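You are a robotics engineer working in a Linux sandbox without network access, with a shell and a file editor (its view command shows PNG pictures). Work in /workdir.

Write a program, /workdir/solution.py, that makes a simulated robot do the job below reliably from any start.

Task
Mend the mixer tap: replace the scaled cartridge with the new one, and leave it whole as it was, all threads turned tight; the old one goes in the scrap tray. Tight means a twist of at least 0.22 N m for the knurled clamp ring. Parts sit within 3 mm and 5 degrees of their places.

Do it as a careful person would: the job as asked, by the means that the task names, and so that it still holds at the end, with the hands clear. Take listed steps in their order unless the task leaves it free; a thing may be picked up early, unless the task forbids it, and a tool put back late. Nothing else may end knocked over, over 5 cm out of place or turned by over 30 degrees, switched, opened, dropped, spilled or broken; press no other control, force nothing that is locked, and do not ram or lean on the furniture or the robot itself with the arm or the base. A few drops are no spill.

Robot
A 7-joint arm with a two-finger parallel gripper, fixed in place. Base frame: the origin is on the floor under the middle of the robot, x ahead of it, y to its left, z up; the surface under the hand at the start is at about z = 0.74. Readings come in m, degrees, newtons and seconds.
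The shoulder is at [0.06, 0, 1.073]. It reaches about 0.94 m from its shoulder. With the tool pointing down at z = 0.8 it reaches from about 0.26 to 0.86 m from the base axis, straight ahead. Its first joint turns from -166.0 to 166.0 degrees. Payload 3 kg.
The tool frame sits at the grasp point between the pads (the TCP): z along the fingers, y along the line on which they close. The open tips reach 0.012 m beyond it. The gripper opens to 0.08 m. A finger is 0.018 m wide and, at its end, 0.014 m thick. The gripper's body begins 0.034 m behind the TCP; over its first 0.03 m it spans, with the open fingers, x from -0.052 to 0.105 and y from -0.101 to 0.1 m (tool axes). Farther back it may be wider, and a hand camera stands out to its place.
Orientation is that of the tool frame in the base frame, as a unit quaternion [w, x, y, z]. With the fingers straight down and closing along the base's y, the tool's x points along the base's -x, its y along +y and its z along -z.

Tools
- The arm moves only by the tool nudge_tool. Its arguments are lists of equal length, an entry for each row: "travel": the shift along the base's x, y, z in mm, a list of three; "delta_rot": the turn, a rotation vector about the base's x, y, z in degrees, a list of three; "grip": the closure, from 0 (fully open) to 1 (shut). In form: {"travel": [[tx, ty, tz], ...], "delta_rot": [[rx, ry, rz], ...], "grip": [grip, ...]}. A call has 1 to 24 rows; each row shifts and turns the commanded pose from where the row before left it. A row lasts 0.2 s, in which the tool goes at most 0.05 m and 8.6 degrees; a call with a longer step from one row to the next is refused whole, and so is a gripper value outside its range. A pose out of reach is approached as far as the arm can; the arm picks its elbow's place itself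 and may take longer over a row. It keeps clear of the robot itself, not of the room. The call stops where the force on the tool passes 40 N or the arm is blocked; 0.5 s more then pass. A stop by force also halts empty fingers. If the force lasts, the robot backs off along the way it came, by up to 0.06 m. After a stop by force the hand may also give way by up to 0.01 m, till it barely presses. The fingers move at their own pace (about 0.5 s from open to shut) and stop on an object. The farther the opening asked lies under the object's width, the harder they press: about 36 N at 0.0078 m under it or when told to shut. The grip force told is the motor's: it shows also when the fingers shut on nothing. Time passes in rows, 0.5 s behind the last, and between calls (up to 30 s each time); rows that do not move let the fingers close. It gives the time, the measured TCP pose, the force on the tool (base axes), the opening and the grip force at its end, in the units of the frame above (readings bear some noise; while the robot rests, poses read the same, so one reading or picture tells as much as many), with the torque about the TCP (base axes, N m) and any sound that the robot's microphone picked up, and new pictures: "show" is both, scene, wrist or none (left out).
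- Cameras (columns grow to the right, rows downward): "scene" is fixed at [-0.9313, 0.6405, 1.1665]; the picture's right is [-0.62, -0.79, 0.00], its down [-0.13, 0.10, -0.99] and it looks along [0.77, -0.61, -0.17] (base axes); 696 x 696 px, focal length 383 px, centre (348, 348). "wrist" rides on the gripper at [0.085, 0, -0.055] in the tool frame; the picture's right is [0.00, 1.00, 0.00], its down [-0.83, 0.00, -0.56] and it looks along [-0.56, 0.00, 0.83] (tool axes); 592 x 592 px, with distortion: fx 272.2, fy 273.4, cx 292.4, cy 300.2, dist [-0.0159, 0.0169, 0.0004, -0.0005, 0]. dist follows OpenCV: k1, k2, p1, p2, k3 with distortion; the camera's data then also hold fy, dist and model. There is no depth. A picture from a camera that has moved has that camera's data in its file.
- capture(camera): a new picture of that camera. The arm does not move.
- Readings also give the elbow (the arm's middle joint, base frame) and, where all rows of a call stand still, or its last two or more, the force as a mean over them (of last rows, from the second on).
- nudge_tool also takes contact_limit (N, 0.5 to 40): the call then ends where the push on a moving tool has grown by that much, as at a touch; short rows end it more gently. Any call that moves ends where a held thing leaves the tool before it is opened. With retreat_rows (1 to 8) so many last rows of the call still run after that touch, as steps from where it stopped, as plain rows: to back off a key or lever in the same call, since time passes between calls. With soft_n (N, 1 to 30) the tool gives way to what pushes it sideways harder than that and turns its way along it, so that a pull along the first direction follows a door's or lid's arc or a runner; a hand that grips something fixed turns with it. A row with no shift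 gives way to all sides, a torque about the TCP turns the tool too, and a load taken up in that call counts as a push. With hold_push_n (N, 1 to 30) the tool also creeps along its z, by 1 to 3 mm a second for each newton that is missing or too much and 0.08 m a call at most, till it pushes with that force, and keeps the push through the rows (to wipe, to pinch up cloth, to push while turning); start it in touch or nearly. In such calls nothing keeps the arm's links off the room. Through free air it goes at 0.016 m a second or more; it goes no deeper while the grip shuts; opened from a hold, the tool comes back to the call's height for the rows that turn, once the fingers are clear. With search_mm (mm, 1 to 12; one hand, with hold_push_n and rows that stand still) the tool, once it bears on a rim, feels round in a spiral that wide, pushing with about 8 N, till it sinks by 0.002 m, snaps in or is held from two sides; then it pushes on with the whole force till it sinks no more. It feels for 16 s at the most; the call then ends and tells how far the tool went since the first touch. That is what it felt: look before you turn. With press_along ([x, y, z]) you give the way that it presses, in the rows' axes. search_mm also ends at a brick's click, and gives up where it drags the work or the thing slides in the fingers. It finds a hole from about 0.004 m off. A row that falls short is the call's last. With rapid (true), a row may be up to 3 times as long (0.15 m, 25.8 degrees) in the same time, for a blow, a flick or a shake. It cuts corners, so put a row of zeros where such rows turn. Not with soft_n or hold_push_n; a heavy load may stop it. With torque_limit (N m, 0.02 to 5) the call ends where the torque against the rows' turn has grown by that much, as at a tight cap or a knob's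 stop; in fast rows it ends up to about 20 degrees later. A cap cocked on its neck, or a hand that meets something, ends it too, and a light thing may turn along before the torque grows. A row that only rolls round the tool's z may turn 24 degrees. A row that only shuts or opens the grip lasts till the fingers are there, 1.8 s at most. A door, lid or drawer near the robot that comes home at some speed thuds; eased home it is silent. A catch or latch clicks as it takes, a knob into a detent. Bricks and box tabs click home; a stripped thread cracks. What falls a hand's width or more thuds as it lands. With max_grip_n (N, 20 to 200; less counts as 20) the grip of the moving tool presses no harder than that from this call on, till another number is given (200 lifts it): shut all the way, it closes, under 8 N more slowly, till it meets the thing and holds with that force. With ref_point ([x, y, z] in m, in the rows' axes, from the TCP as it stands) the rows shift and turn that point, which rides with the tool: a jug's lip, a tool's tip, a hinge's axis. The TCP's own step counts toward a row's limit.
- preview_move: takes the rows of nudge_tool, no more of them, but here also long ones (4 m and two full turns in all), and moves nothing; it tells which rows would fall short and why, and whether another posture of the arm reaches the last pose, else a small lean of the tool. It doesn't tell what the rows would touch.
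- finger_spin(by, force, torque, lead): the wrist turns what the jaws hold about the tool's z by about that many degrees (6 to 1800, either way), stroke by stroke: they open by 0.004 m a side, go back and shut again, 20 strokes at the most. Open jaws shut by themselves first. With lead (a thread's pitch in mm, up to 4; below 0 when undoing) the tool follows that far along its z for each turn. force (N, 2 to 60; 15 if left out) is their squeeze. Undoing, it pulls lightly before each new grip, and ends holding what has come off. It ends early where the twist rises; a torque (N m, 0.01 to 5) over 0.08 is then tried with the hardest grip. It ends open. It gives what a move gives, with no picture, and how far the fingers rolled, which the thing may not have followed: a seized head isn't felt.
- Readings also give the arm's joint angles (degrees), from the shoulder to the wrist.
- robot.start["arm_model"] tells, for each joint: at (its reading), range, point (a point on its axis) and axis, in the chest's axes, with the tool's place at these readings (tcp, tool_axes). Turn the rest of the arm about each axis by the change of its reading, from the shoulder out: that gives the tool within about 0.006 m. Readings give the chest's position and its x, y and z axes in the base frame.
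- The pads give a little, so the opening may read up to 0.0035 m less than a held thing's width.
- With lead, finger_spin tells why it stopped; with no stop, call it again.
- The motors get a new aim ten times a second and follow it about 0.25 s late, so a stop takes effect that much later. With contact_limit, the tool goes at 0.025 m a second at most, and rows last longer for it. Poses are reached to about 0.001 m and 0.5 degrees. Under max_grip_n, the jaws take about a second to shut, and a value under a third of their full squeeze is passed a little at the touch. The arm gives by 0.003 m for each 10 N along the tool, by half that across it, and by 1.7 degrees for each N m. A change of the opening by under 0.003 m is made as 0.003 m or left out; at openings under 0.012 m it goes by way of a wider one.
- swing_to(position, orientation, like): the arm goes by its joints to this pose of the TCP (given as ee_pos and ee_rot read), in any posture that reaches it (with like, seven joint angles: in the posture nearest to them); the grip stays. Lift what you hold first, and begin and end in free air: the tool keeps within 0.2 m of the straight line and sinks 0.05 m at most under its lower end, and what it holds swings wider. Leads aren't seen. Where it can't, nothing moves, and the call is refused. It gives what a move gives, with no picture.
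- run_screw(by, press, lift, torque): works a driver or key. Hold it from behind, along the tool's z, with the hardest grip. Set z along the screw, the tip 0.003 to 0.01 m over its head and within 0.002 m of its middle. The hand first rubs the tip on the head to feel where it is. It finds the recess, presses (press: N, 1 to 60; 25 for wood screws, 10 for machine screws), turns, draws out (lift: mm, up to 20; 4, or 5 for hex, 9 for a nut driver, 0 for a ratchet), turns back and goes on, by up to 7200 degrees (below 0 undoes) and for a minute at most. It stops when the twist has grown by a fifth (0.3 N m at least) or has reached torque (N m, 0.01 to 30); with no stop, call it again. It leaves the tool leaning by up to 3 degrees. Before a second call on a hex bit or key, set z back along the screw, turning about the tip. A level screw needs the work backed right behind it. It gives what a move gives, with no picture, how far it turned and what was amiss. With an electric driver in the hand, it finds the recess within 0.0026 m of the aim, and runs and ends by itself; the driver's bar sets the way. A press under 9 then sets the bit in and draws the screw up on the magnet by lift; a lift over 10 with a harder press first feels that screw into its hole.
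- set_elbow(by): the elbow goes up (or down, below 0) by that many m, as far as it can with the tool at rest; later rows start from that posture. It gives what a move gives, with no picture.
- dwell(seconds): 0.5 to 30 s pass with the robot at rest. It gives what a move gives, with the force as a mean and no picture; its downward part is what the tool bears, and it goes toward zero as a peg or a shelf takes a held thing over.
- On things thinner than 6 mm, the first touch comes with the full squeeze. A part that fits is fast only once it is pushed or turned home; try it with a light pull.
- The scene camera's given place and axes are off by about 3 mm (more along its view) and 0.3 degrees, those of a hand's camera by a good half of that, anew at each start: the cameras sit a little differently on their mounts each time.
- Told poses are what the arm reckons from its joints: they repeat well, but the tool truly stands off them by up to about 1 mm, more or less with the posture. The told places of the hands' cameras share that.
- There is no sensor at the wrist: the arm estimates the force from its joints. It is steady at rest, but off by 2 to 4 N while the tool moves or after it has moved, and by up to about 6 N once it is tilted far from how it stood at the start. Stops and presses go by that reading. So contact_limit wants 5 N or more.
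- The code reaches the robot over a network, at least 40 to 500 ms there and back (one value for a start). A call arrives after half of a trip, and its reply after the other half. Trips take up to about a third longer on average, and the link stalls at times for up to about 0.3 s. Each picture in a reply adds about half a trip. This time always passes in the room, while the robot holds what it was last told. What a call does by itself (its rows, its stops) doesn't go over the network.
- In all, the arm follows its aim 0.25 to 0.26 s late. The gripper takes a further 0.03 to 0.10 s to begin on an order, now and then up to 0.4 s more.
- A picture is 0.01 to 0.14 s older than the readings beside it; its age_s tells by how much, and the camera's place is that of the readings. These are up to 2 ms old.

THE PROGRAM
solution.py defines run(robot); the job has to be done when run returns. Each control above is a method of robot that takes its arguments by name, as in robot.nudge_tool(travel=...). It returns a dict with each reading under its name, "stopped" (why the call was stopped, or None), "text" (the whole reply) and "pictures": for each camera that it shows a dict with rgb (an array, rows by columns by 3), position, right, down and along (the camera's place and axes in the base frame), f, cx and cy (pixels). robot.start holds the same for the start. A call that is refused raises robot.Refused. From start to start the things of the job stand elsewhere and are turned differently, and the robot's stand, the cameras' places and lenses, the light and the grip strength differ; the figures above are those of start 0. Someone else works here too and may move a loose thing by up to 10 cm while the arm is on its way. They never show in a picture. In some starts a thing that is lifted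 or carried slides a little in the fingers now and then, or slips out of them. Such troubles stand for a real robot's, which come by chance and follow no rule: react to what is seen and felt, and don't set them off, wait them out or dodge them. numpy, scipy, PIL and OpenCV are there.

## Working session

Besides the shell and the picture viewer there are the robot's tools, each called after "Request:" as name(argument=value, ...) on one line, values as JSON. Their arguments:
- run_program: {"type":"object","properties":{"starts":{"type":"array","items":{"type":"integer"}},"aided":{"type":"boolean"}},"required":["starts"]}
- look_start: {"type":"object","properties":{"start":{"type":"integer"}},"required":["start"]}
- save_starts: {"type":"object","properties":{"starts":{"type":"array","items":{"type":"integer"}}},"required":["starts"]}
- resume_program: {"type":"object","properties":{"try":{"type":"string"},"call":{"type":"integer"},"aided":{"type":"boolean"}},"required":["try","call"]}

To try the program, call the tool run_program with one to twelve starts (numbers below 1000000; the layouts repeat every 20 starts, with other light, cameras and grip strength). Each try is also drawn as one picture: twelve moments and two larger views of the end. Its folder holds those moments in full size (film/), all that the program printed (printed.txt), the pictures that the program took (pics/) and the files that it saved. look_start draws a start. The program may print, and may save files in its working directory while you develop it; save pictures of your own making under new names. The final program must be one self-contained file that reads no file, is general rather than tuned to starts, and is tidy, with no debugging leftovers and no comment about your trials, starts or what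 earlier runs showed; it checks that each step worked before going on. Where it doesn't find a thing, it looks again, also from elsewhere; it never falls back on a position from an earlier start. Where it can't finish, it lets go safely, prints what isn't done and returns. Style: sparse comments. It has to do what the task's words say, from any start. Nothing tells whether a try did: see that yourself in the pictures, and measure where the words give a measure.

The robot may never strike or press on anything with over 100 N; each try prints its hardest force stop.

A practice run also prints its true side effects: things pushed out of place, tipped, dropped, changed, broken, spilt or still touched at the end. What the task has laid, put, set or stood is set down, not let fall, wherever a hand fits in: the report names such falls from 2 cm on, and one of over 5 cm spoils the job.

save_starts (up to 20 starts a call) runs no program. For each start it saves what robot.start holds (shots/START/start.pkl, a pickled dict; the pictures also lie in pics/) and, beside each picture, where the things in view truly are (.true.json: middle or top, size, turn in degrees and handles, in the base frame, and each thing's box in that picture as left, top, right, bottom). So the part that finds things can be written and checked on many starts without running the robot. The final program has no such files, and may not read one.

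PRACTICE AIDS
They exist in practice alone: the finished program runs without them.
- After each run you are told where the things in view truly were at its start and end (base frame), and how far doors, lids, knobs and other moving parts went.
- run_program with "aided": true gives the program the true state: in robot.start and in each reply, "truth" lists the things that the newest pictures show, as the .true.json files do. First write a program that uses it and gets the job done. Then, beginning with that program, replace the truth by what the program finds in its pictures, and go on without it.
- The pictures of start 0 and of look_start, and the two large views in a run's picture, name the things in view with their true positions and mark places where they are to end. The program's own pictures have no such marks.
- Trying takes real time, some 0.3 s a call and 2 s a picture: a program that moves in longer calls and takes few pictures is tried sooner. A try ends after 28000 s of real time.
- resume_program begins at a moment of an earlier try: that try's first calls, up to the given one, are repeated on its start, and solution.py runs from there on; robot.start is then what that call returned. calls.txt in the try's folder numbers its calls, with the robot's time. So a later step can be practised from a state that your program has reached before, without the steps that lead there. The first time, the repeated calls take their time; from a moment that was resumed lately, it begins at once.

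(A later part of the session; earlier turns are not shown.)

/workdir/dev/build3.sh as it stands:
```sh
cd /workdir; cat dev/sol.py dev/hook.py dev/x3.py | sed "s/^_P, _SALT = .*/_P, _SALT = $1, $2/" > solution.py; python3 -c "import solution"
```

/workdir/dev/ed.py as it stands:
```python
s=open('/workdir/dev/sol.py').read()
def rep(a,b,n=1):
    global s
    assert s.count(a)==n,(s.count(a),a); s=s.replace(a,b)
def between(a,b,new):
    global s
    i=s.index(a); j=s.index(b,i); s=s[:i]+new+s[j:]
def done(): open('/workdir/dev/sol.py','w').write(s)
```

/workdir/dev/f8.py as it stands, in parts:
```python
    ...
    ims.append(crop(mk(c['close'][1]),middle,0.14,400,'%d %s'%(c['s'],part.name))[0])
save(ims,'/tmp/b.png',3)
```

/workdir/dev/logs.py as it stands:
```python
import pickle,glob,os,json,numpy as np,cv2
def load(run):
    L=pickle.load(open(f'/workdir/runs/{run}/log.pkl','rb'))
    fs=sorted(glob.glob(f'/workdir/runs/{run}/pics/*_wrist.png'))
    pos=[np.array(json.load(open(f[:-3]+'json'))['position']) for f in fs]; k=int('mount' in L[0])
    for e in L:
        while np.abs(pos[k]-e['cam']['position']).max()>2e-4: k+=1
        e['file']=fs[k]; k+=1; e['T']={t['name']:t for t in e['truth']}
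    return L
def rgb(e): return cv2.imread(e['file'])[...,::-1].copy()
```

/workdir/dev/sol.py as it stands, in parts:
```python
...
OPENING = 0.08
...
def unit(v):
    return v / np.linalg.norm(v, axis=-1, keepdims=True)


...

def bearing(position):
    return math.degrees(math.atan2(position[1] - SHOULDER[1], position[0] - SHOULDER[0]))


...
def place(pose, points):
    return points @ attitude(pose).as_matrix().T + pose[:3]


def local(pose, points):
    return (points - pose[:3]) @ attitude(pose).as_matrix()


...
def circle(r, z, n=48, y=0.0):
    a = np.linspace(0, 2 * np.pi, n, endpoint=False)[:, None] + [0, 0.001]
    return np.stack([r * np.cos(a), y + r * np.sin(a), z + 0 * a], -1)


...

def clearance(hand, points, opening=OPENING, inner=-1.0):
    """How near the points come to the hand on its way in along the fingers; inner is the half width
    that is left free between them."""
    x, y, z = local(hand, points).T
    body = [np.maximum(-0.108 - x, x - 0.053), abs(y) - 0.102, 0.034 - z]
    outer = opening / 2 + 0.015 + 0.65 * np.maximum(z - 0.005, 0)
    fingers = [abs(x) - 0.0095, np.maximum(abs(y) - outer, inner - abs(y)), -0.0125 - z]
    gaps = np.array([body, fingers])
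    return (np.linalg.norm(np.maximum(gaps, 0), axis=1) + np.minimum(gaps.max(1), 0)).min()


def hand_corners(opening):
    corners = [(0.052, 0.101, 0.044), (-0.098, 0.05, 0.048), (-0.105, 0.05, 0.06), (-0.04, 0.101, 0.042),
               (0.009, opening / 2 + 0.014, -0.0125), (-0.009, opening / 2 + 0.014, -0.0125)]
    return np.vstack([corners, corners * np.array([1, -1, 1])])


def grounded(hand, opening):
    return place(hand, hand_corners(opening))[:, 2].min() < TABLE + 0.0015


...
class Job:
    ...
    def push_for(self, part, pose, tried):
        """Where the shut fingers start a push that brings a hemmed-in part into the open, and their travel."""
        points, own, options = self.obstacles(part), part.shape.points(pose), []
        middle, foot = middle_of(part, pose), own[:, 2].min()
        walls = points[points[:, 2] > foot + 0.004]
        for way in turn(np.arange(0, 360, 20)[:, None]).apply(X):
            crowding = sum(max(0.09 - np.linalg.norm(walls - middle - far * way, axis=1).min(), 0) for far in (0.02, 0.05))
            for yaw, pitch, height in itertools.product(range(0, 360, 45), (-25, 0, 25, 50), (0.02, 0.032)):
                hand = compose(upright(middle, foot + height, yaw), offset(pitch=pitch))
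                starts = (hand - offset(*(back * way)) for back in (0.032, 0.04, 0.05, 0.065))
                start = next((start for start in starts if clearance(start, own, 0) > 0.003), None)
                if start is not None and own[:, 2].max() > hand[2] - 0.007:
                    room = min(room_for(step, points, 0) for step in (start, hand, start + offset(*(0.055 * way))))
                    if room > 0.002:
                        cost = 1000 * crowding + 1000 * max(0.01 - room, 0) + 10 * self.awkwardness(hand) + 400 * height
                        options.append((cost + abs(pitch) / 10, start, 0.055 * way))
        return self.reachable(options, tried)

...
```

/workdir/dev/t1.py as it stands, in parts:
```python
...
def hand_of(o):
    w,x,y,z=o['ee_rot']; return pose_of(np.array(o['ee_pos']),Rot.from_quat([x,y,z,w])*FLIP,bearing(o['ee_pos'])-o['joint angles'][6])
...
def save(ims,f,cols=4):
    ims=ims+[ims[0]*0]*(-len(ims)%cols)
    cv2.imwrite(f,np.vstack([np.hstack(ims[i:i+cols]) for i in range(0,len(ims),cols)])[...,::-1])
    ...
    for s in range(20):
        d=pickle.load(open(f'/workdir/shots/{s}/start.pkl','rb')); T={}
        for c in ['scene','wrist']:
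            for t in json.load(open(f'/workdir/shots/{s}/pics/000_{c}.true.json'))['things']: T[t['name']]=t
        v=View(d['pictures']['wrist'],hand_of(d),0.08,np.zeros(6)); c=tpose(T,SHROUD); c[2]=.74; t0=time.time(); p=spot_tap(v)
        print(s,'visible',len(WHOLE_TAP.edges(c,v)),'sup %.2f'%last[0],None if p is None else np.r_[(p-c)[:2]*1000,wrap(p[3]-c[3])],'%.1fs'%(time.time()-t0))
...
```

View /workdir/runs/022_start20/film.png

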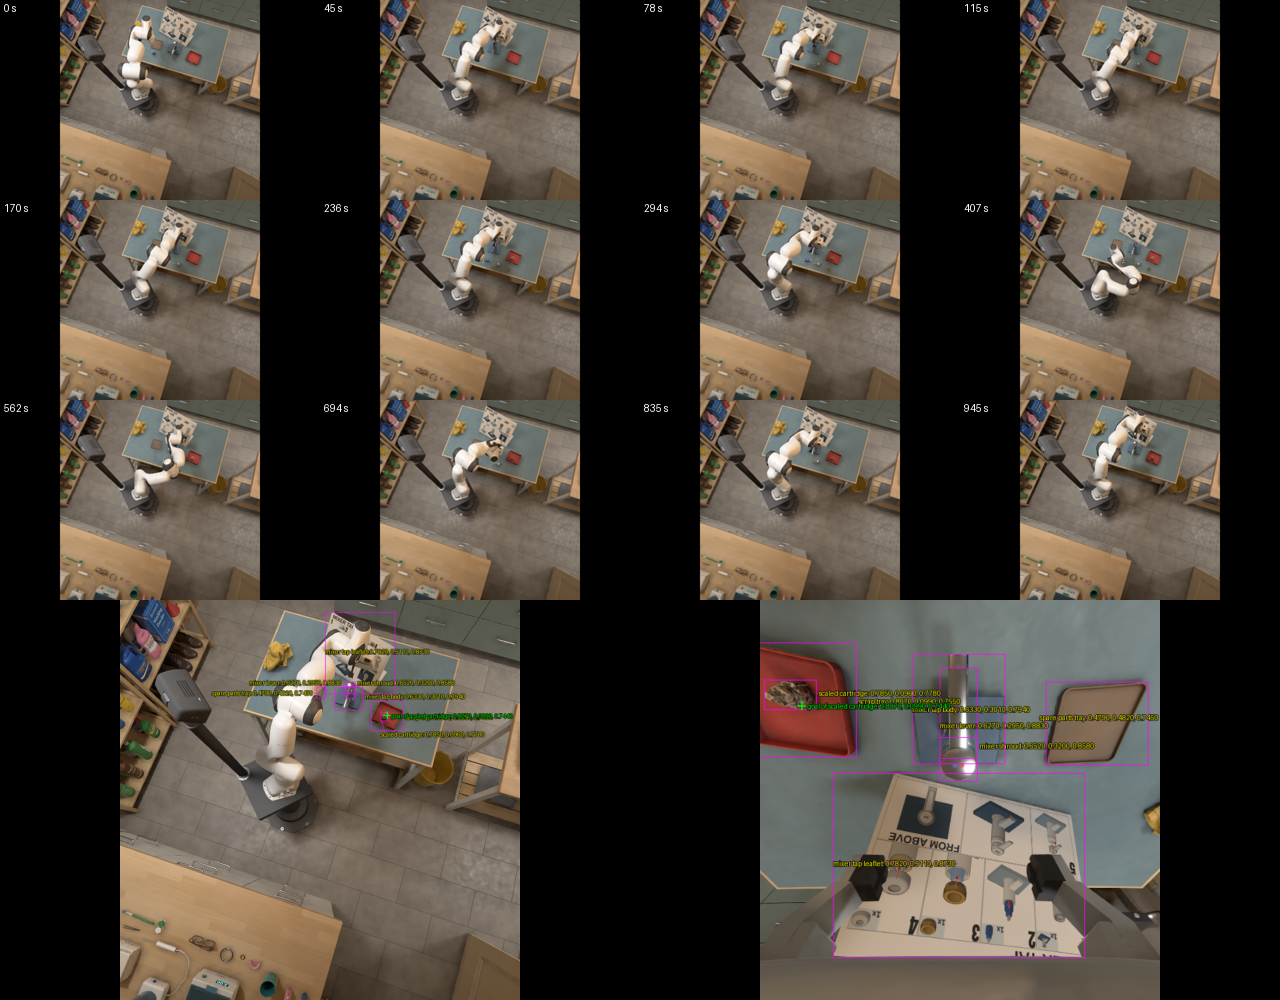

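```bash
cd /workdir/dev && python3 - <<'EOF'
from t1 import *
ims=[]
for s in range(20):
    d=pickle.load(open(f'/workdir/shots/{s}/start.pkl','rb')); p=d['pictures']['scene']; h=hand_of(d)
    A=np.array([p[k] for k in ('right','down','along')])
    def pr(P):
        q=(P-p['position'])@A.T; return q[...,:2]/q[...,2:]*p['f']+[p['cx'],p['cy']]
    c=pr(place(h,0.05*Z)); dist=(h[:3]-p['position'])@A[2]
    k=200/(0.16*p['f']/dist); M=np.array([[k,0,200-k*c[0]],[0,k,200-k*c[1]]])
    im=cv2.warpAffine(p['rgb'],M,(400,400),flags=cv2.INTER_CUBIC)
    for u in pr(place(h,hand_corners(0.08))): cv2.circle(im,tuple((M@np.r_[u,1]).round().astype(int).tolist()),2,(0,255,0),-1)
    cv2.putText(im,'%d d%.1f %s'%(s,dist,np.round(unit(local(h,np.array(p['position']))),1)),(3,14),0,0.45,(255,255,0),1)
    ims.append((dist,im))
ims.sort(key=lambda e:e[0]); save([i for _,i in ims[:12]],'/tmp/b.png',4)
EOF
```

```text
(no output)
```

View /tmp/b.png

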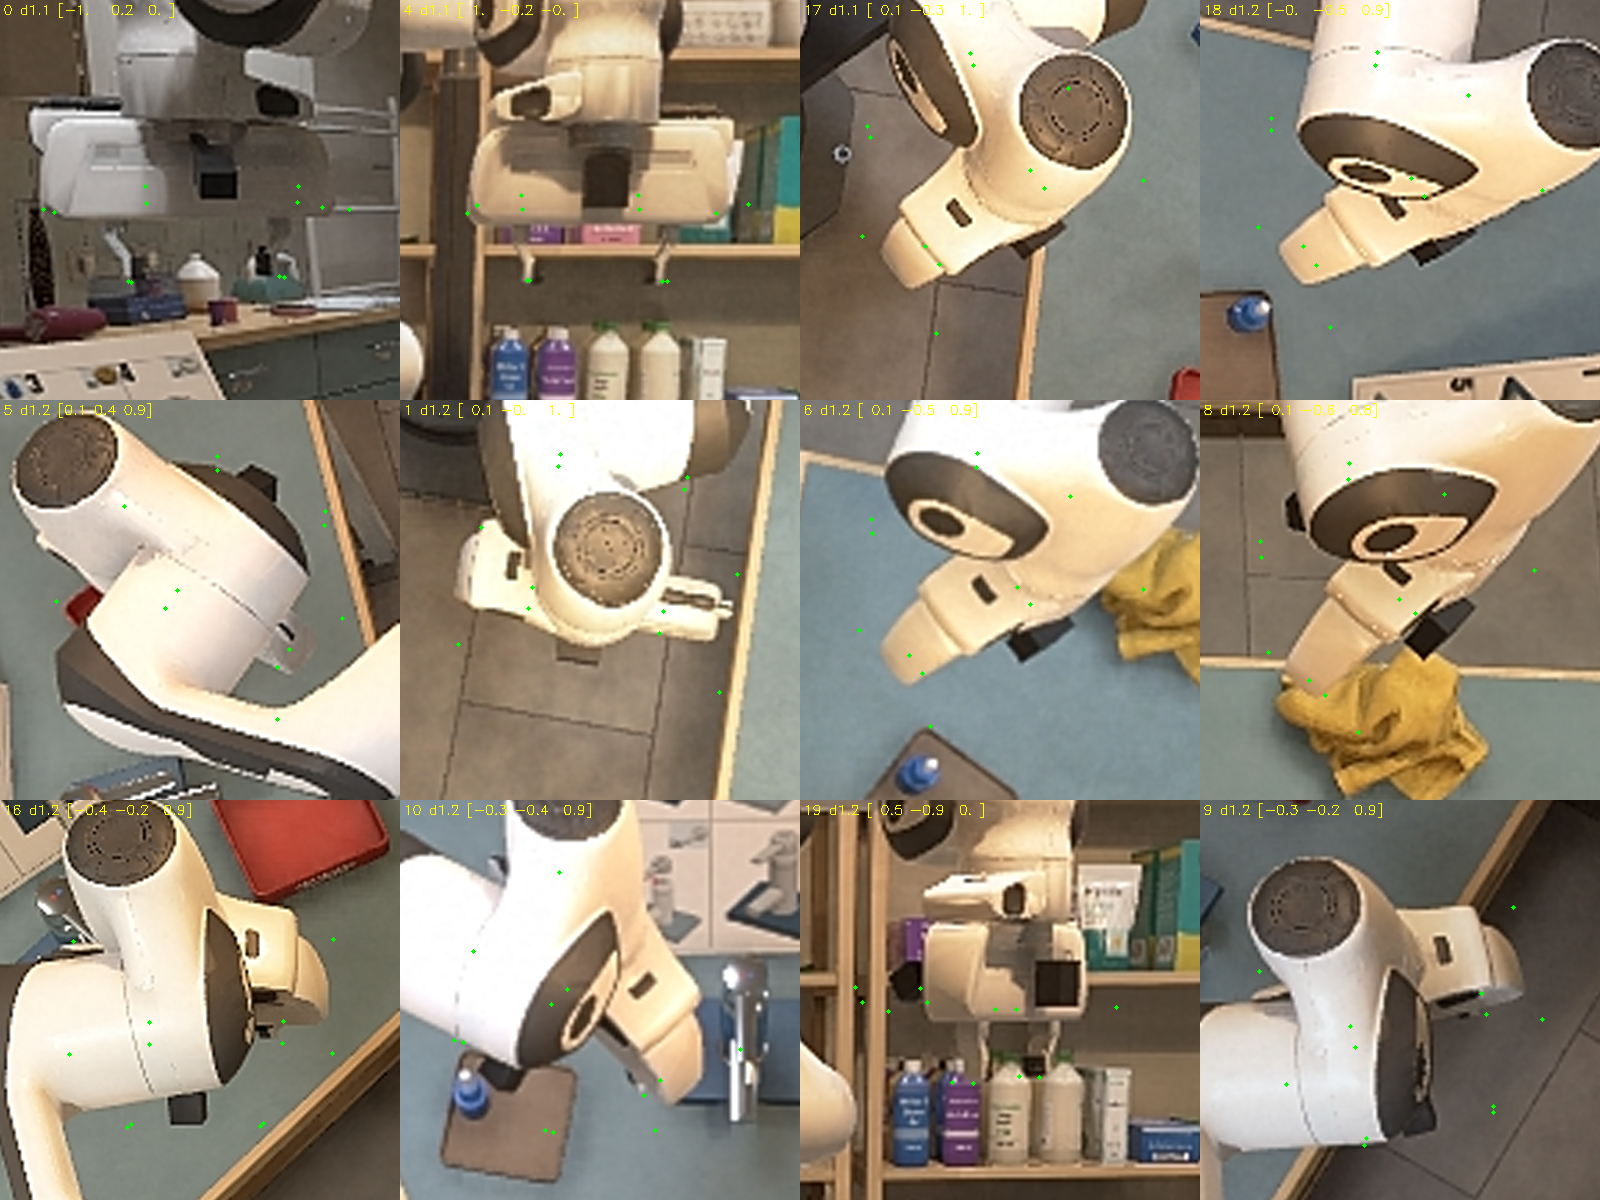

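```bash
cd /workdir/dev && python3 - <<'EOF'
from ed import *
between("def clearance(hand","def grounded","""# The palm, the camera's bracket and the wrist: x0, x1, half y, z0.
HAND_BLOCKS = [(-0.034, 0.034, 0.103, 0.035), (-0.108, 0.053, 0.025, 0.041), (-0.062, 0.062, 0.062, 0.1)]


def clearance(hand, points, opening=OPENING, inner=-1.0):
    \"\"\"How near the points come to the hand on its way in along the fingers; inner is the half width
    that is left free between them.\"\"\"
    x, y, z = local(hand, points).T
    blocks = [[np.maximum(x0 - x, x - x1), abs(y) - half, z0 - z] for x0, x1, half, z0 in HAND_BLOCKS]
    outer = opening / 2 + 0.015 + 0.65 * np.clip(z - 0.005, 0, 0.03)
    fingers = [abs(x) - 0.0095, np.maximum(abs(y) - outer, inner - abs(y)), -0.0125 - z]
    gaps = np.array([*blocks, fingers])
    return (np.linalg.norm(np.maximum(gaps, 0), axis=1) + np.minimum(gaps.max(1), 0)).min()


def hand_corners(opening):
    corners = [(0.052, 0.025, 0.044), (-0.098, 0.02, 0.048), (-0.105, 0.02, 0.06), (0.028, 0.101, 0.04),
               (-0.028, 0.101, 0.04), (0.009, opening / 2 + 0.014, -0.0125), (-0.009, opening / 2 + 0.014, -0.0125)]
    return np.vstack([corners, corners * np.array([1, -1, 1])])


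""")
rep("itertools.product(range(0, 360, 45), (-25, 0, 25, 50), (0.02, 0.032))","itertools.product(range(0, 360, 30), (-30, 0, 30, 55), (0.02, 0.032))")
done()
EOF
(OMP_NUM_THREADS=1 timeout 500 python3 f6.py 20 26 > /tmp/p1 2>&1 &  OMP_NUM_THREADS=1 timeout 500 python3 f6.py 26 32 > /tmp/p2 2>&1; wait); cat /tmp/p1 /tmp/p2 | grep -v OK | cut -c1-200
```

```text
20 shroud        at [-119  -14   19] lean 179: | hand 53 w 46 room  18 -> rel 38 part  90 fall 0 2s
20 clamp ring    at [-117   61    1] lean   1: | hand 28 w 41 room  20 -> rel 28 part   0 fall 0 3s
20 old cartridge at [-78 151  19] lean  92: | hand 35 w 36 room  22 -> rel 54 part   3 fall 0 1s
21 lever         at [-100  -76    0] lean   0: | hand 28 w 43 room   9 -> rel 28 part   0 fall -0 2s
21 shroud        at [-201  -20   26] lean 135: | hand 34 w 46 room   6 -> rel 56 part  51 fall 0 2s
21 clamp ring    at [-38 164  19] lean  80: | hand 27 w 41 room  32 -> rel 38 part  15 fall -0 2s
21 old cartridge at [-135  184   19] lean  93: | hand 31 w 36 room 107 -> rel 56 part   6 fall 1 1s
22 shroud        at [-107  -79    0] lean   1: | hand  9 w 46 room  16 -> rel  8 part   0 fall 0 2s
22 clamp ring    at [-95 -90  11] lean  36: | hand 13 w 41 room  11 -> rel 32 part   1 fall 0 2s
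22 old cartridge at [-13  46  34] lean  92: | hand 30 w 24 room   4 -> rel 50 part  13 fall -0 1s
22 new cartridge at [ 14 176  19] lean  93: | hand 23 w 36 room  11 -> rel 58 part  14 fall 1 1s
23 lever         at [-127 -105   22] lean  93: | hand 26 w 43 room  23 -> rel 52 part  15 fall 4 2s
23 shroud        at [-53 119  19] lean 178: | hand 52 w 46 room  27 -> rel 38 part  90 fall 0 3s
23 clamp ring    at [-137  -44    1] lean   1: | hand 32 w 41 room  20 -> rel 32 part   1 fall 0 3s
23 new cartridge at [ 24 109  20] lean  94: | hand 27 w 36 room  13 -> rel 56 part  11 fall -0 1s
24 lever         at [-109  -33    0] lean   1: | hand 29 w 43 room   8 -> rel 28 part   0 fall 0 2s
24 clamp ring    at [-70 148  20] lean 180: | hand 52 w 40 room  37 -> rel 38 part  90 fall 0 3s
24 old cartridge at [ -80 -104   20] lean  93: | hand 19 w 36 room   5 -> rel 62 part  15 fall 6 1s
24 new cartridge at [-71 202  31] lean  92: | hand 45 w 36 room  13 -> rel 36 part  12 fall 0 2s
25 lever         at [ -92 -126   17] lean  51: | PUSH [-32.  45.] lean 0 z 20 | hand 27 w 43 room   1 -> rel 52 part  25 fall 1 6s
25 shroud        at [-66 -80  27] lean 140: | hand 27 w 46 room   8 -> rel 64 part 103 fall 1 2s
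25 clamp ring    at [-43 325  21] lean  92: | hand 36 w 41 room 198 -> rel 56 part   1 fall -0 2s
25 old cartridge at [-221   30   21] lean  93: | hand 16 w 24 room 118 -> rel 66 part  11 fall 0 1s
25 new cartridge at [ 10 202  18] lean  92: | hand 44 w 24 room  24 -> rel 48 part   0 fall -0 1s
26 lever         at [-164  -39   24] lean 174: | hand 31 w 43 room  29 -> rel 62 part  90 fall 0 2s
26 shroud        at [-66  85  27] lean 144: | hand 23 w 46 room  10 -> rel 58 part  90 fall 0 2s
26 clamp ring    at [-52 -56  16] lean   1: | hand 18 w 41 room   9 -> rel 18 part   0 fall 0 4s
26 old cartridge at [ -89 -118   19] lean  92: | hand  3 w 68 room  17 -> rel  0 part  90 fall -0 1s
26 new cartridge at [-10 211  19] lean  93: | hand 19 w 36 room  33 -> rel 62 part  15 fall 6 1s
27 lever         at [-69 -61  13] lean  22: | hand 58 w 43 room  11 -> rel 36 part   1 fall 0 2s
27 shroud        at [-45  55  17] lean   1: | hand 18 w 46 room   6 -> rel 18 part   0 fall 0 4s
27 old cartridge at [ -68 -100   19] lean  92: | hand  2 w 68 room  12 -> rel  0 part  90 fall 0 1s
27 new cartridge at [-124  144   19] lean  92: | hand 25 w 36 room   8 -> rel 56 part  11 fall 0 1s
28 lever         at [-108 -153   25] lean 175: | hand 35 w 43 room   6 -> rel 58 part  90 fall -0 2s
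28 shroud        at [-188  -56   19] lean 179: | hand 33 w 46 room  51 -> rel 57 part  91 fall 0 3s
28 clamp ring    at [-76 118  21] lean  92: | hand 26 w 41 room  57 -> rel 58 part   9 fall -0 2s
28 old cartridge at [ 3 -2 96] lean  19: | hand  2 w 24 room  20 -> rel 16 part   1 fall 0 3s
29 lever         at [-43 249  28] lean 171: | hand 29 w 43 room  74 -> rel 52 part  90 fall -0 3s
29 shroud        at [-159  138   18] lean 179: | hand 53 w 46 room  25 -> rel 38 part  90 fall 0 2s
29 clamp ring    at [-119  132    5] lean  20: | hand 10 w 41 room  24 -> rel 12 part   0 fall 0 2s
29 old cartridge at [-126   19   18] lean  91: | hand 51 w 36 room  11 -> rel 52 part  90 fall 0 1s
29 new cartridge at [101 243  18] lean  93: | hand 17 w 24 room  34 -> rel 18 part  90 fall 0 1s
30 lever         at [-110   96   -1] lean   1: | hand  3 w 43 room  21 -> rel  2 part   0 fall 0 2s
30 shroud        at [-162  132   17] lean 179: | hand 51 w 46 room  24 -> rel 38 part  90 fall 0 3s
30 old cartridge at [-44 123  20] lean  93: | hand 21 w 36 room   8 -> rel 58 part  14 fall 1 1s
30 new cartridge at [ 7 92 17] lean  92: | PUSH [55. -5.] lean 55 z 31 | hand 10 w 36 room  11 -> rel  8 part  90 fall 0 5s
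31 lever         at [-75  60   9] lean  27: | PUSH [-45. -31.] lean 30 z 32 | hand 25 w 43 room   4 -> rel  2 part   0 fall -0 6s
31 shroud        at [-93 -21  19] lean 179: | hand 53 w 46 room   5 -> rel 38 part  90 fall 0 2s
31 clamp ring    at [-39 -96   0] lean   1: | hand  8 w 41 room  11 -> rel  8 part   0 fall 0 2s
31 old cartridge at [110 171  17] lean  91: | hand 36 w 68 room   3 -> rel  0 part  90 fall -0 1s
31 new cartridge at [ 60 151  18] lean  92: | hand  6 w 68 room  16 -> rel  0 part  90 fall 0 1s
```

```bash
cd /workdir && sh dev/build3.sh 0.5 0
```

```text
(no output)
```

Request:
run_program(starts=[22,23,24,25,26,27,28,29,30,31,32,33], aided=true)

```text
start 22: the program ran to its end; ended at 655 s after 349 calls; force stops 0; side effects: bt shroud on the floor; picture: runs/023_start22/film.png
truly, at the start (base frame, m): new cartridge middle [0.434, 0.491, 0.778], turned -156.0 degrees; mixer shroud middle [0.617, 0.355, 0.858], turned -45.0 degrees; mixer lever middle [0.592, 0.33, 0.883], turned -45.0 degrees; scrap tray top [0.777, 0.141, 0.744], turned -14.0 degrees
truly, at the end (base frame, m): new cartridge middle [0.617, 0.353, 0.845], turned -46.0 degrees; knurled clamp ring middle [0.617, 0.354, 0.85], turned -164.0 degrees; mixer shroud middle [0.209, 0.195, 0.009], turned -176.0 degrees; mixer lever middle [0.537, 0.142, 0.755], turned -105.0 degrees; scaled cartridge middle [0.753, 0.133, 0.778], turned -80.0 degrees; scrap tray top [0.777, 0.141, 0.744], turned -14.0 degrees; mixer tap body middle [0.598, 0.336, 0.794], turned -46.0 degrees; spare parts tray middle [0.407, 0.497, 0.745], turned -64.0 degrees; scrap tray middle [0.777, 0.141, 0.755], turned -14.0 degrees

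start 23: the program ran to its end; ended at 789 s after 430 calls; force stops 0; side effects: none; picture: runs/023_start23/film.png
truly, at the start (base frame, m): new cartridge middle [0.435, 0.377, 0.778], turned 116.0 degrees; mixer shroud middle [0.652, 0.249, 0.858], turned -45.0 degrees; mixer lever middle [0.627, 0.224, 0.883], turned -45.0 degrees; scrap tray top [0.8, 0.04, 0.744], turned -21.0 degrees; spare parts tray middle [0.422, 0.347, 0.745], turned -70.0 degrees
truly, at the end (base frame, m): mixer shroud middle [0.65, 0.248, 0.858], turned -112.0 degrees; mixer lever middle [0.631, 0.219, 0.883], turned -33.0 degrees; scaled cartridge middle [0.776, 0.037, 0.778], turned -90.0 degrees; scrap tray top [0.8, 0.04, 0.744], turned -21.0 degrees; mixer tap body middle [0.635, 0.226, 0.794], turned -33.0 degrees; mixer tap leaflet middle [0.857, 0.376, 0.873], turned -47.0 degrees; spare parts tray middle [0.422, 0.347, 0.745], turned -70.0 degrees; scrap tray middle [0.8, 0.04, 0.755], turned -21.0 degrees

start 24: the program ran to its end; ended at 184 s after 94 calls; force stops 1, the hardest at 40 N; side effects: none; picture: runs/023_start24/film.png
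truly, at the start (base frame, m): new cartridge middle [0.025, 0.396, 0.774], turned 131.0 degrees; mixer shroud middle [0.335, 0.537, 0.858], turned 0.0 degrees; mixer lever middle [0.335, 0.502, 0.883], turned 0.0 degrees; scrap tray top [0.582, 0.482, 0.744], turned -28.0 degrees; spare parts tray middle [0.073, 0.506, 0.745], turned 17.0 degrees; mixer tap body middle [0.335, 0.51, 0.794], turned 0.0 degrees
truly, at the end (base frame, m): knurled clamp ring middle [0.335, 0.537, 0.85], turned 0.0 degrees; mixer shroud middle [0.462, 0.337, 0.749], turned 128.0 degrees; mixer lever middle [0.185, 0.343, 0.755], turned 0.0 degrees; scaled cartridge middle [0.335, 0.536, 0.845], turned 0.0 degrees; scrap tray top [0.582, 0.482, 0.744], turned -28.0 degrees; scrap tray middle [0.582, 0.482, 0.755], turned -28.0 degrees; mixer tap body middle [0.335, 0.51, 0.794], turned 0.0 degrees

start 25: the program ran to its end; ended at 521 s after 241 calls; force stops 1, the hardest at 58 N; side effects: none; picture: runs/023_start25/film.png
truly, at the start (base frame, m): new cartridge middle [0.363, -0.316, 0.778], turned 166.0 degrees; mixer shroud middle [0.214, -0.617, 0.858], turned -135.0 degrees; mixer lever middle [0.189, -0.592, 0.883], turned -135.0 degrees; scrap tray top [0.004, -0.722, 0.744], turned -110.0 degrees
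truly, at the end (base frame, m): new cartridge middle [0.363, -0.316, 0.778], turned 166.0 degrees; knurled clamp ring middle [0.214, -0.617, 0.85], turned -135.0 degrees; mixer shroud middle [0.021, -0.498, 0.749], turned -116.0 degrees; mixer lever middle [0.171, -0.388, 0.755], turned 104.0 degrees; scaled cartridge middle [0.213, -0.616, 0.845], turned -135.0 degrees; scrap tray top [0.007, -0.721, 0.744], turned -111.0 degrees; mixer tap body middle [0.195, -0.598, 0.794], turned -135.0 degrees; scrap tray middle [0.007, -0.721, 0.755], turned -111.0 degrees

start 26: the program ran to its end; ended at 1140 s after 502 calls; force stops 0; side effects: bt ring was dropped, not set down; bt lever was dropped, not set down; bt new was dropped, not set down; picture: runs/023_start26/film.png
truly, at the start (base frame, m): new cartridge middle [0.419, 0.265, 0.778], turned 136.0 degrees; mixer shroud middle [0.687, 0.143, 0.858], turned -45.0 degrees; mixer lever middle [0.663, 0.118, 0.883], turned -45.0 degrees; scrap tray top [0.8, -0.061, 0.744], turned -48.0 degrees
truly, at the end (base frame, m): mixer shroud middle [0.687, 0.142, 0.858], turned -3.0 degrees; mixer lever middle [0.662, 0.117, 0.882], turned -45.0 degrees; scaled cartridge middle [0.777, -0.06, 0.778], turned -92.0 degrees; scrap tray top [0.801, -0.062, 0.744], turned -47.0 degrees; mixer tap body middle [0.668, 0.124, 0.794], turned -45.0 degrees; mixer tap leaflet middle [0.867, 0.251, 0.873], turned -35.0 degrees; scrap tray middle [0.801, -0.062, 0.755], turned -47.0 degrees; spare parts tray middle [0.458, 0.267, 0.745], turned -70.0 degrees

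start 27: the program ran to its end; ended at 908 s after 419 calls; force stops 0; side effects: none; picture: runs/023_start27/film.png
truly, at the start (base frame, m): new cartridge middle [0.305, 0.477, 0.774], turned 35.0 degrees; mixer shroud middle [0.617, 0.284, 0.858], turned -45.0 degrees; mixer lever middle [0.592, 0.26, 0.883], turned -45.0 degrees; scrap tray top [0.715, 0.028, 0.744], turned -61.0 degrees
truly, at the end (base frame, m): mixer shroud middle [0.617, 0.284, 0.858], turned -45.0 degrees; mixer lever middle [0.592, 0.26, 0.883], turned -45.0 degrees; scaled cartridge middle [0.693, 0.027, 0.778], turned -88.0 degrees; scrap tray top [0.715, 0.028, 0.744], turned -61.0 degrees; mixer tap body middle [0.598, 0.266, 0.794], turned -45.0 degrees; mixer tap leaflet middle [0.782, 0.445, 0.873], turned -61.0 degrees; spare parts tray middle [0.396, 0.4, 0.745], turned -44.0 degrees; scrap tray middle [0.715, 0.028, 0.755], turned -61.0 degrees

start 28: the program ran to its end; ended at 423 s after 215 calls; force stops 0; side effects: none; picture: runs/023_start28/film.png
truly, at the start (base frame, m): new cartridge middle [0.419, 0.322, 0.778], turned -156.0 degrees; mixer shroud middle [0.652, 0.178, 0.858], turned -45.0 degrees; mixer lever middle [0.627, 0.153, 0.883], turned -45.0 degrees; scrap tray top [0.786, -0.058, 0.744], turned -21.0 degrees; spare parts tray middle [0.458, 0.344, 0.745], turned -35.0 degrees; mixer tap body middle [0.633, 0.159, 0.794], turned -45.0 degrees
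truly, at the end (base frame, m): new cartridge middle [0.419, 0.322, 0.778], turned -156.0 degrees; knurled clamp ring middle [0.468, 0.065, 0.75], turned 38.0 degrees; mixer shroud middle [0.637, 0.015, 0.749], turned -36.0 degrees; scaled cartridge middle [0.616, -0.069, 0.774], turned 46.0 degrees; scrap tray top [0.786, -0.058, 0.744], turned -21.0 degrees; scrap tray middle [0.786, -0.058, 0.755], turned -21.0 degrees; mixer tap body middle [0.633, 0.159, 0.794], turned -45.0 degrees

start 29: the program ran to its end; ended at 316 s after 161 calls; force stops 0; side effects: bt ring on the floor; picture: runs/023_start29/film.png
truly, at the start (base frame, m): new cartridge middle [0.434, 0.371, 0.774], turned -65.0 degrees; mixer shroud middle [0.758, 0.214, 0.858], turned -45.0 degrees; mixer lever middle [0.733, 0.189, 0.883], turned -45.0 degrees; scrap tray top [0.937, 0.015, 0.744], turned -42.0 degrees; spare parts tray middle [0.548, 0.312, 0.745], turned -30.0 degrees
truly, at the end (base frame, m): new cartridge middle [0.434, 0.371, 0.774], turned -65.0 degrees; mixer shroud middle [0.539, 0.136, 0.749], turned -45.0 degrees; mixer lever middle [0.744, -0.048, 0.755], turned -45.0 degrees; scaled cartridge middle [0.757, 0.212, 0.845], turned -45.0 degrees; scrap tray top [0.937, 0.015, 0.744], turned -42.0 degrees; mixer tap body middle [0.739, 0.195, 0.794], turned -45.0 degrees; spare parts tray middle [0.548, 0.312, 0.745], turned -30.0 degrees; mixer tap leaflet middle [0.954, 0.329, 0.873], turned -55.0 degrees

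start 30: the program ran to its end; ended at 711 s after 328 calls; force stops 0; side effects: none; picture: runs/023_start30/film.png
truly, at the start (base frame, m): new cartridge middle [0.404, 0.336, 0.778], turned 136.0 degrees; mixer shroud middle [0.652, 0.178, 0.858], turned -45.0 degrees; mixer lever middle [0.627, 0.153, 0.883], turned -45.0 degrees; scrap tray top [0.771, -0.085, 0.744], turned -58.0 degrees; yellow pyjama top middle [0.367, 0.656, 0.775], its own corners (two of the hem, then the upper outer ends) [[0.315, 0.606, 0.742], [0.355, 0.648, 0.741], [0.459, 0.621, 0.744], [0.278, 0.655, 0.741]], the middle of its top edge [0.451, 0.712, 0.742], 19% lying open
truly, at the end (base frame, m): knurled clamp ring middle [0.327, 0.208, 0.75], turned 58.0 degrees; mixer shroud middle [0.43, 0.133, 0.749], turned -45.0 degrees; mixer lever middle [0.573, -0.035, 0.755], turned -105.0 degrees; scaled cartridge middle [0.666, -0.125, 0.774], turned 112.0 degrees; scrap tray top [0.771, -0.085, 0.744], turned -58.0 degrees; scrap tray middle [0.771, -0.085, 0.755], turned -58.0 degrees; mixer tap body middle [0.633, 0.159, 0.794], turned -45.0 degrees

start 31: the program ran to its end; ended at 986 s after 482 calls; force stops 0; side effects: none; picture: runs/023_start31/film.png
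truly, at the start (base frame, m): new cartridge middle [0.445, 0.293, 0.778], turned -40.0 degrees; mixer shroud middle [0.652, 0.178, 0.858], turned -45.0 degrees; mixer lever middle [0.627, 0.153, 0.883], turned -45.0 degrees; scrap tray top [0.81, -0.054, 0.744], turned -18.0 degrees; spare parts tray middle [0.424, 0.26, 0.745], turned -53.0 degrees; yellow pyjama top middle [0.367, 0.656, 0.775], its own corners (two of the hem, then the upper outer ends) [[0.315, 0.606, 0.742], [0.355, 0.648, 0.741], [0.459, 0.621, 0.744], [0.278, 0.655, 0.741]], the middle of its top edge [0.451, 0.712, 0.742], 19% lying open
truly, at the end (base frame, m): mixer shroud middle [0.652, 0.178, 0.858], turned -41.0 degrees; mixer lever middle [0.627, 0.154, 0.883], turned -45.0 degrees; scaled cartridge middle [0.787, -0.054, 0.778], turned -78.0 degrees; scrap tray top [0.811, -0.054, 0.744], turned -18.0 degrees; mixer tap body middle [0.633, 0.16, 0.794], turned -45.0 degrees; mixer tap leaflet middle [0.797, 0.345, 0.873], turned -48.0 degrees; spare parts tray middle [0.424, 0.26, 0.745], turned -53.0 degrees; scrap tray middle [0.811, -0.054, 0.755], turned -18.0 degrees

start 32: the program ran to its end; ended at 623 s after 335 calls; force stops 0; side effects: none; picture: runs/023_start32/film.png
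truly, at the start (base frame, m): new cartridge middle [0.506, 0.415, 0.778], turned 136.0 degrees; mixer shroud middle [0.723, 0.249, 0.858], turned -45.0 degrees; mixer lever middle [0.698, 0.224, 0.883], turned -45.0 degrees; scrap tray top [0.871, 0.081, 0.744], turned -29.0 degrees
truly, at the end (base frame, m): new cartridge middle [0.506, 0.415, 0.778], turned 136.0 degrees; knurled clamp ring middle [0.538, 0.136, 0.75], turned 69.0 degrees; mixer shroud middle [0.677, 0.027, 0.749], turned -45.0 degrees; mixer lever middle [0.461, 0.235, 0.755], turned -45.0 degrees; scaled cartridge middle [0.791, -0.029, 0.774], turned 171.0 degrees; scrap tray top [0.871, 0.081, 0.744], turned -29.0 degrees; scrap tray middle [0.871, 0.081, 0.755], turned -29.0 degrees; mixer tap body middle [0.708, 0.227, 0.794], turned -30.0 degrees

start 33: the program ran to its end; ended at 1568 s after 668 calls; force stops 0; side effects: none; picture: runs/023_start33/film.png
truly, at the start (base frame, m): new cartridge middle [0.323, 0.461, 0.774], turned -16.0 degrees; mixer shroud middle [0.617, 0.284, 0.858], turned -45.0 degrees; mixer lever middle [0.592, 0.26, 0.883], turned -45.0 degrees; scrap tray top [0.749, 0.091, 0.744], turned -34.0 degrees; spare parts tray middle [0.368, 0.375, 0.745], turned -41.0 degrees
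truly, at the end (base frame, m): new cartridge middle [0.323, 0.461, 0.774], turned -16.0 degrees; knurled clamp ring middle [0.617, 0.284, 0.85], turned -45.0 degrees; mixer shroud middle [0.485, 0.118, 0.749], turned 16.0 degrees; mixer lever middle [0.374, 0.236, 0.755], turned -138.0 degrees; scaled cartridge middle [0.616, 0.283, 0.845], turned -45.0 degrees; scrap tray top [0.753, 0.088, 0.744], turned -34.0 degrees; mixer tap body middle [0.598, 0.266, 0.794], turned -45.0 degrees; scrap tray middle [0.753, 0.088, 0.755], turned -34.0 degrees; spare parts tray middle [0.368, 0.375, 0.745], turned -41.0 degrees
```

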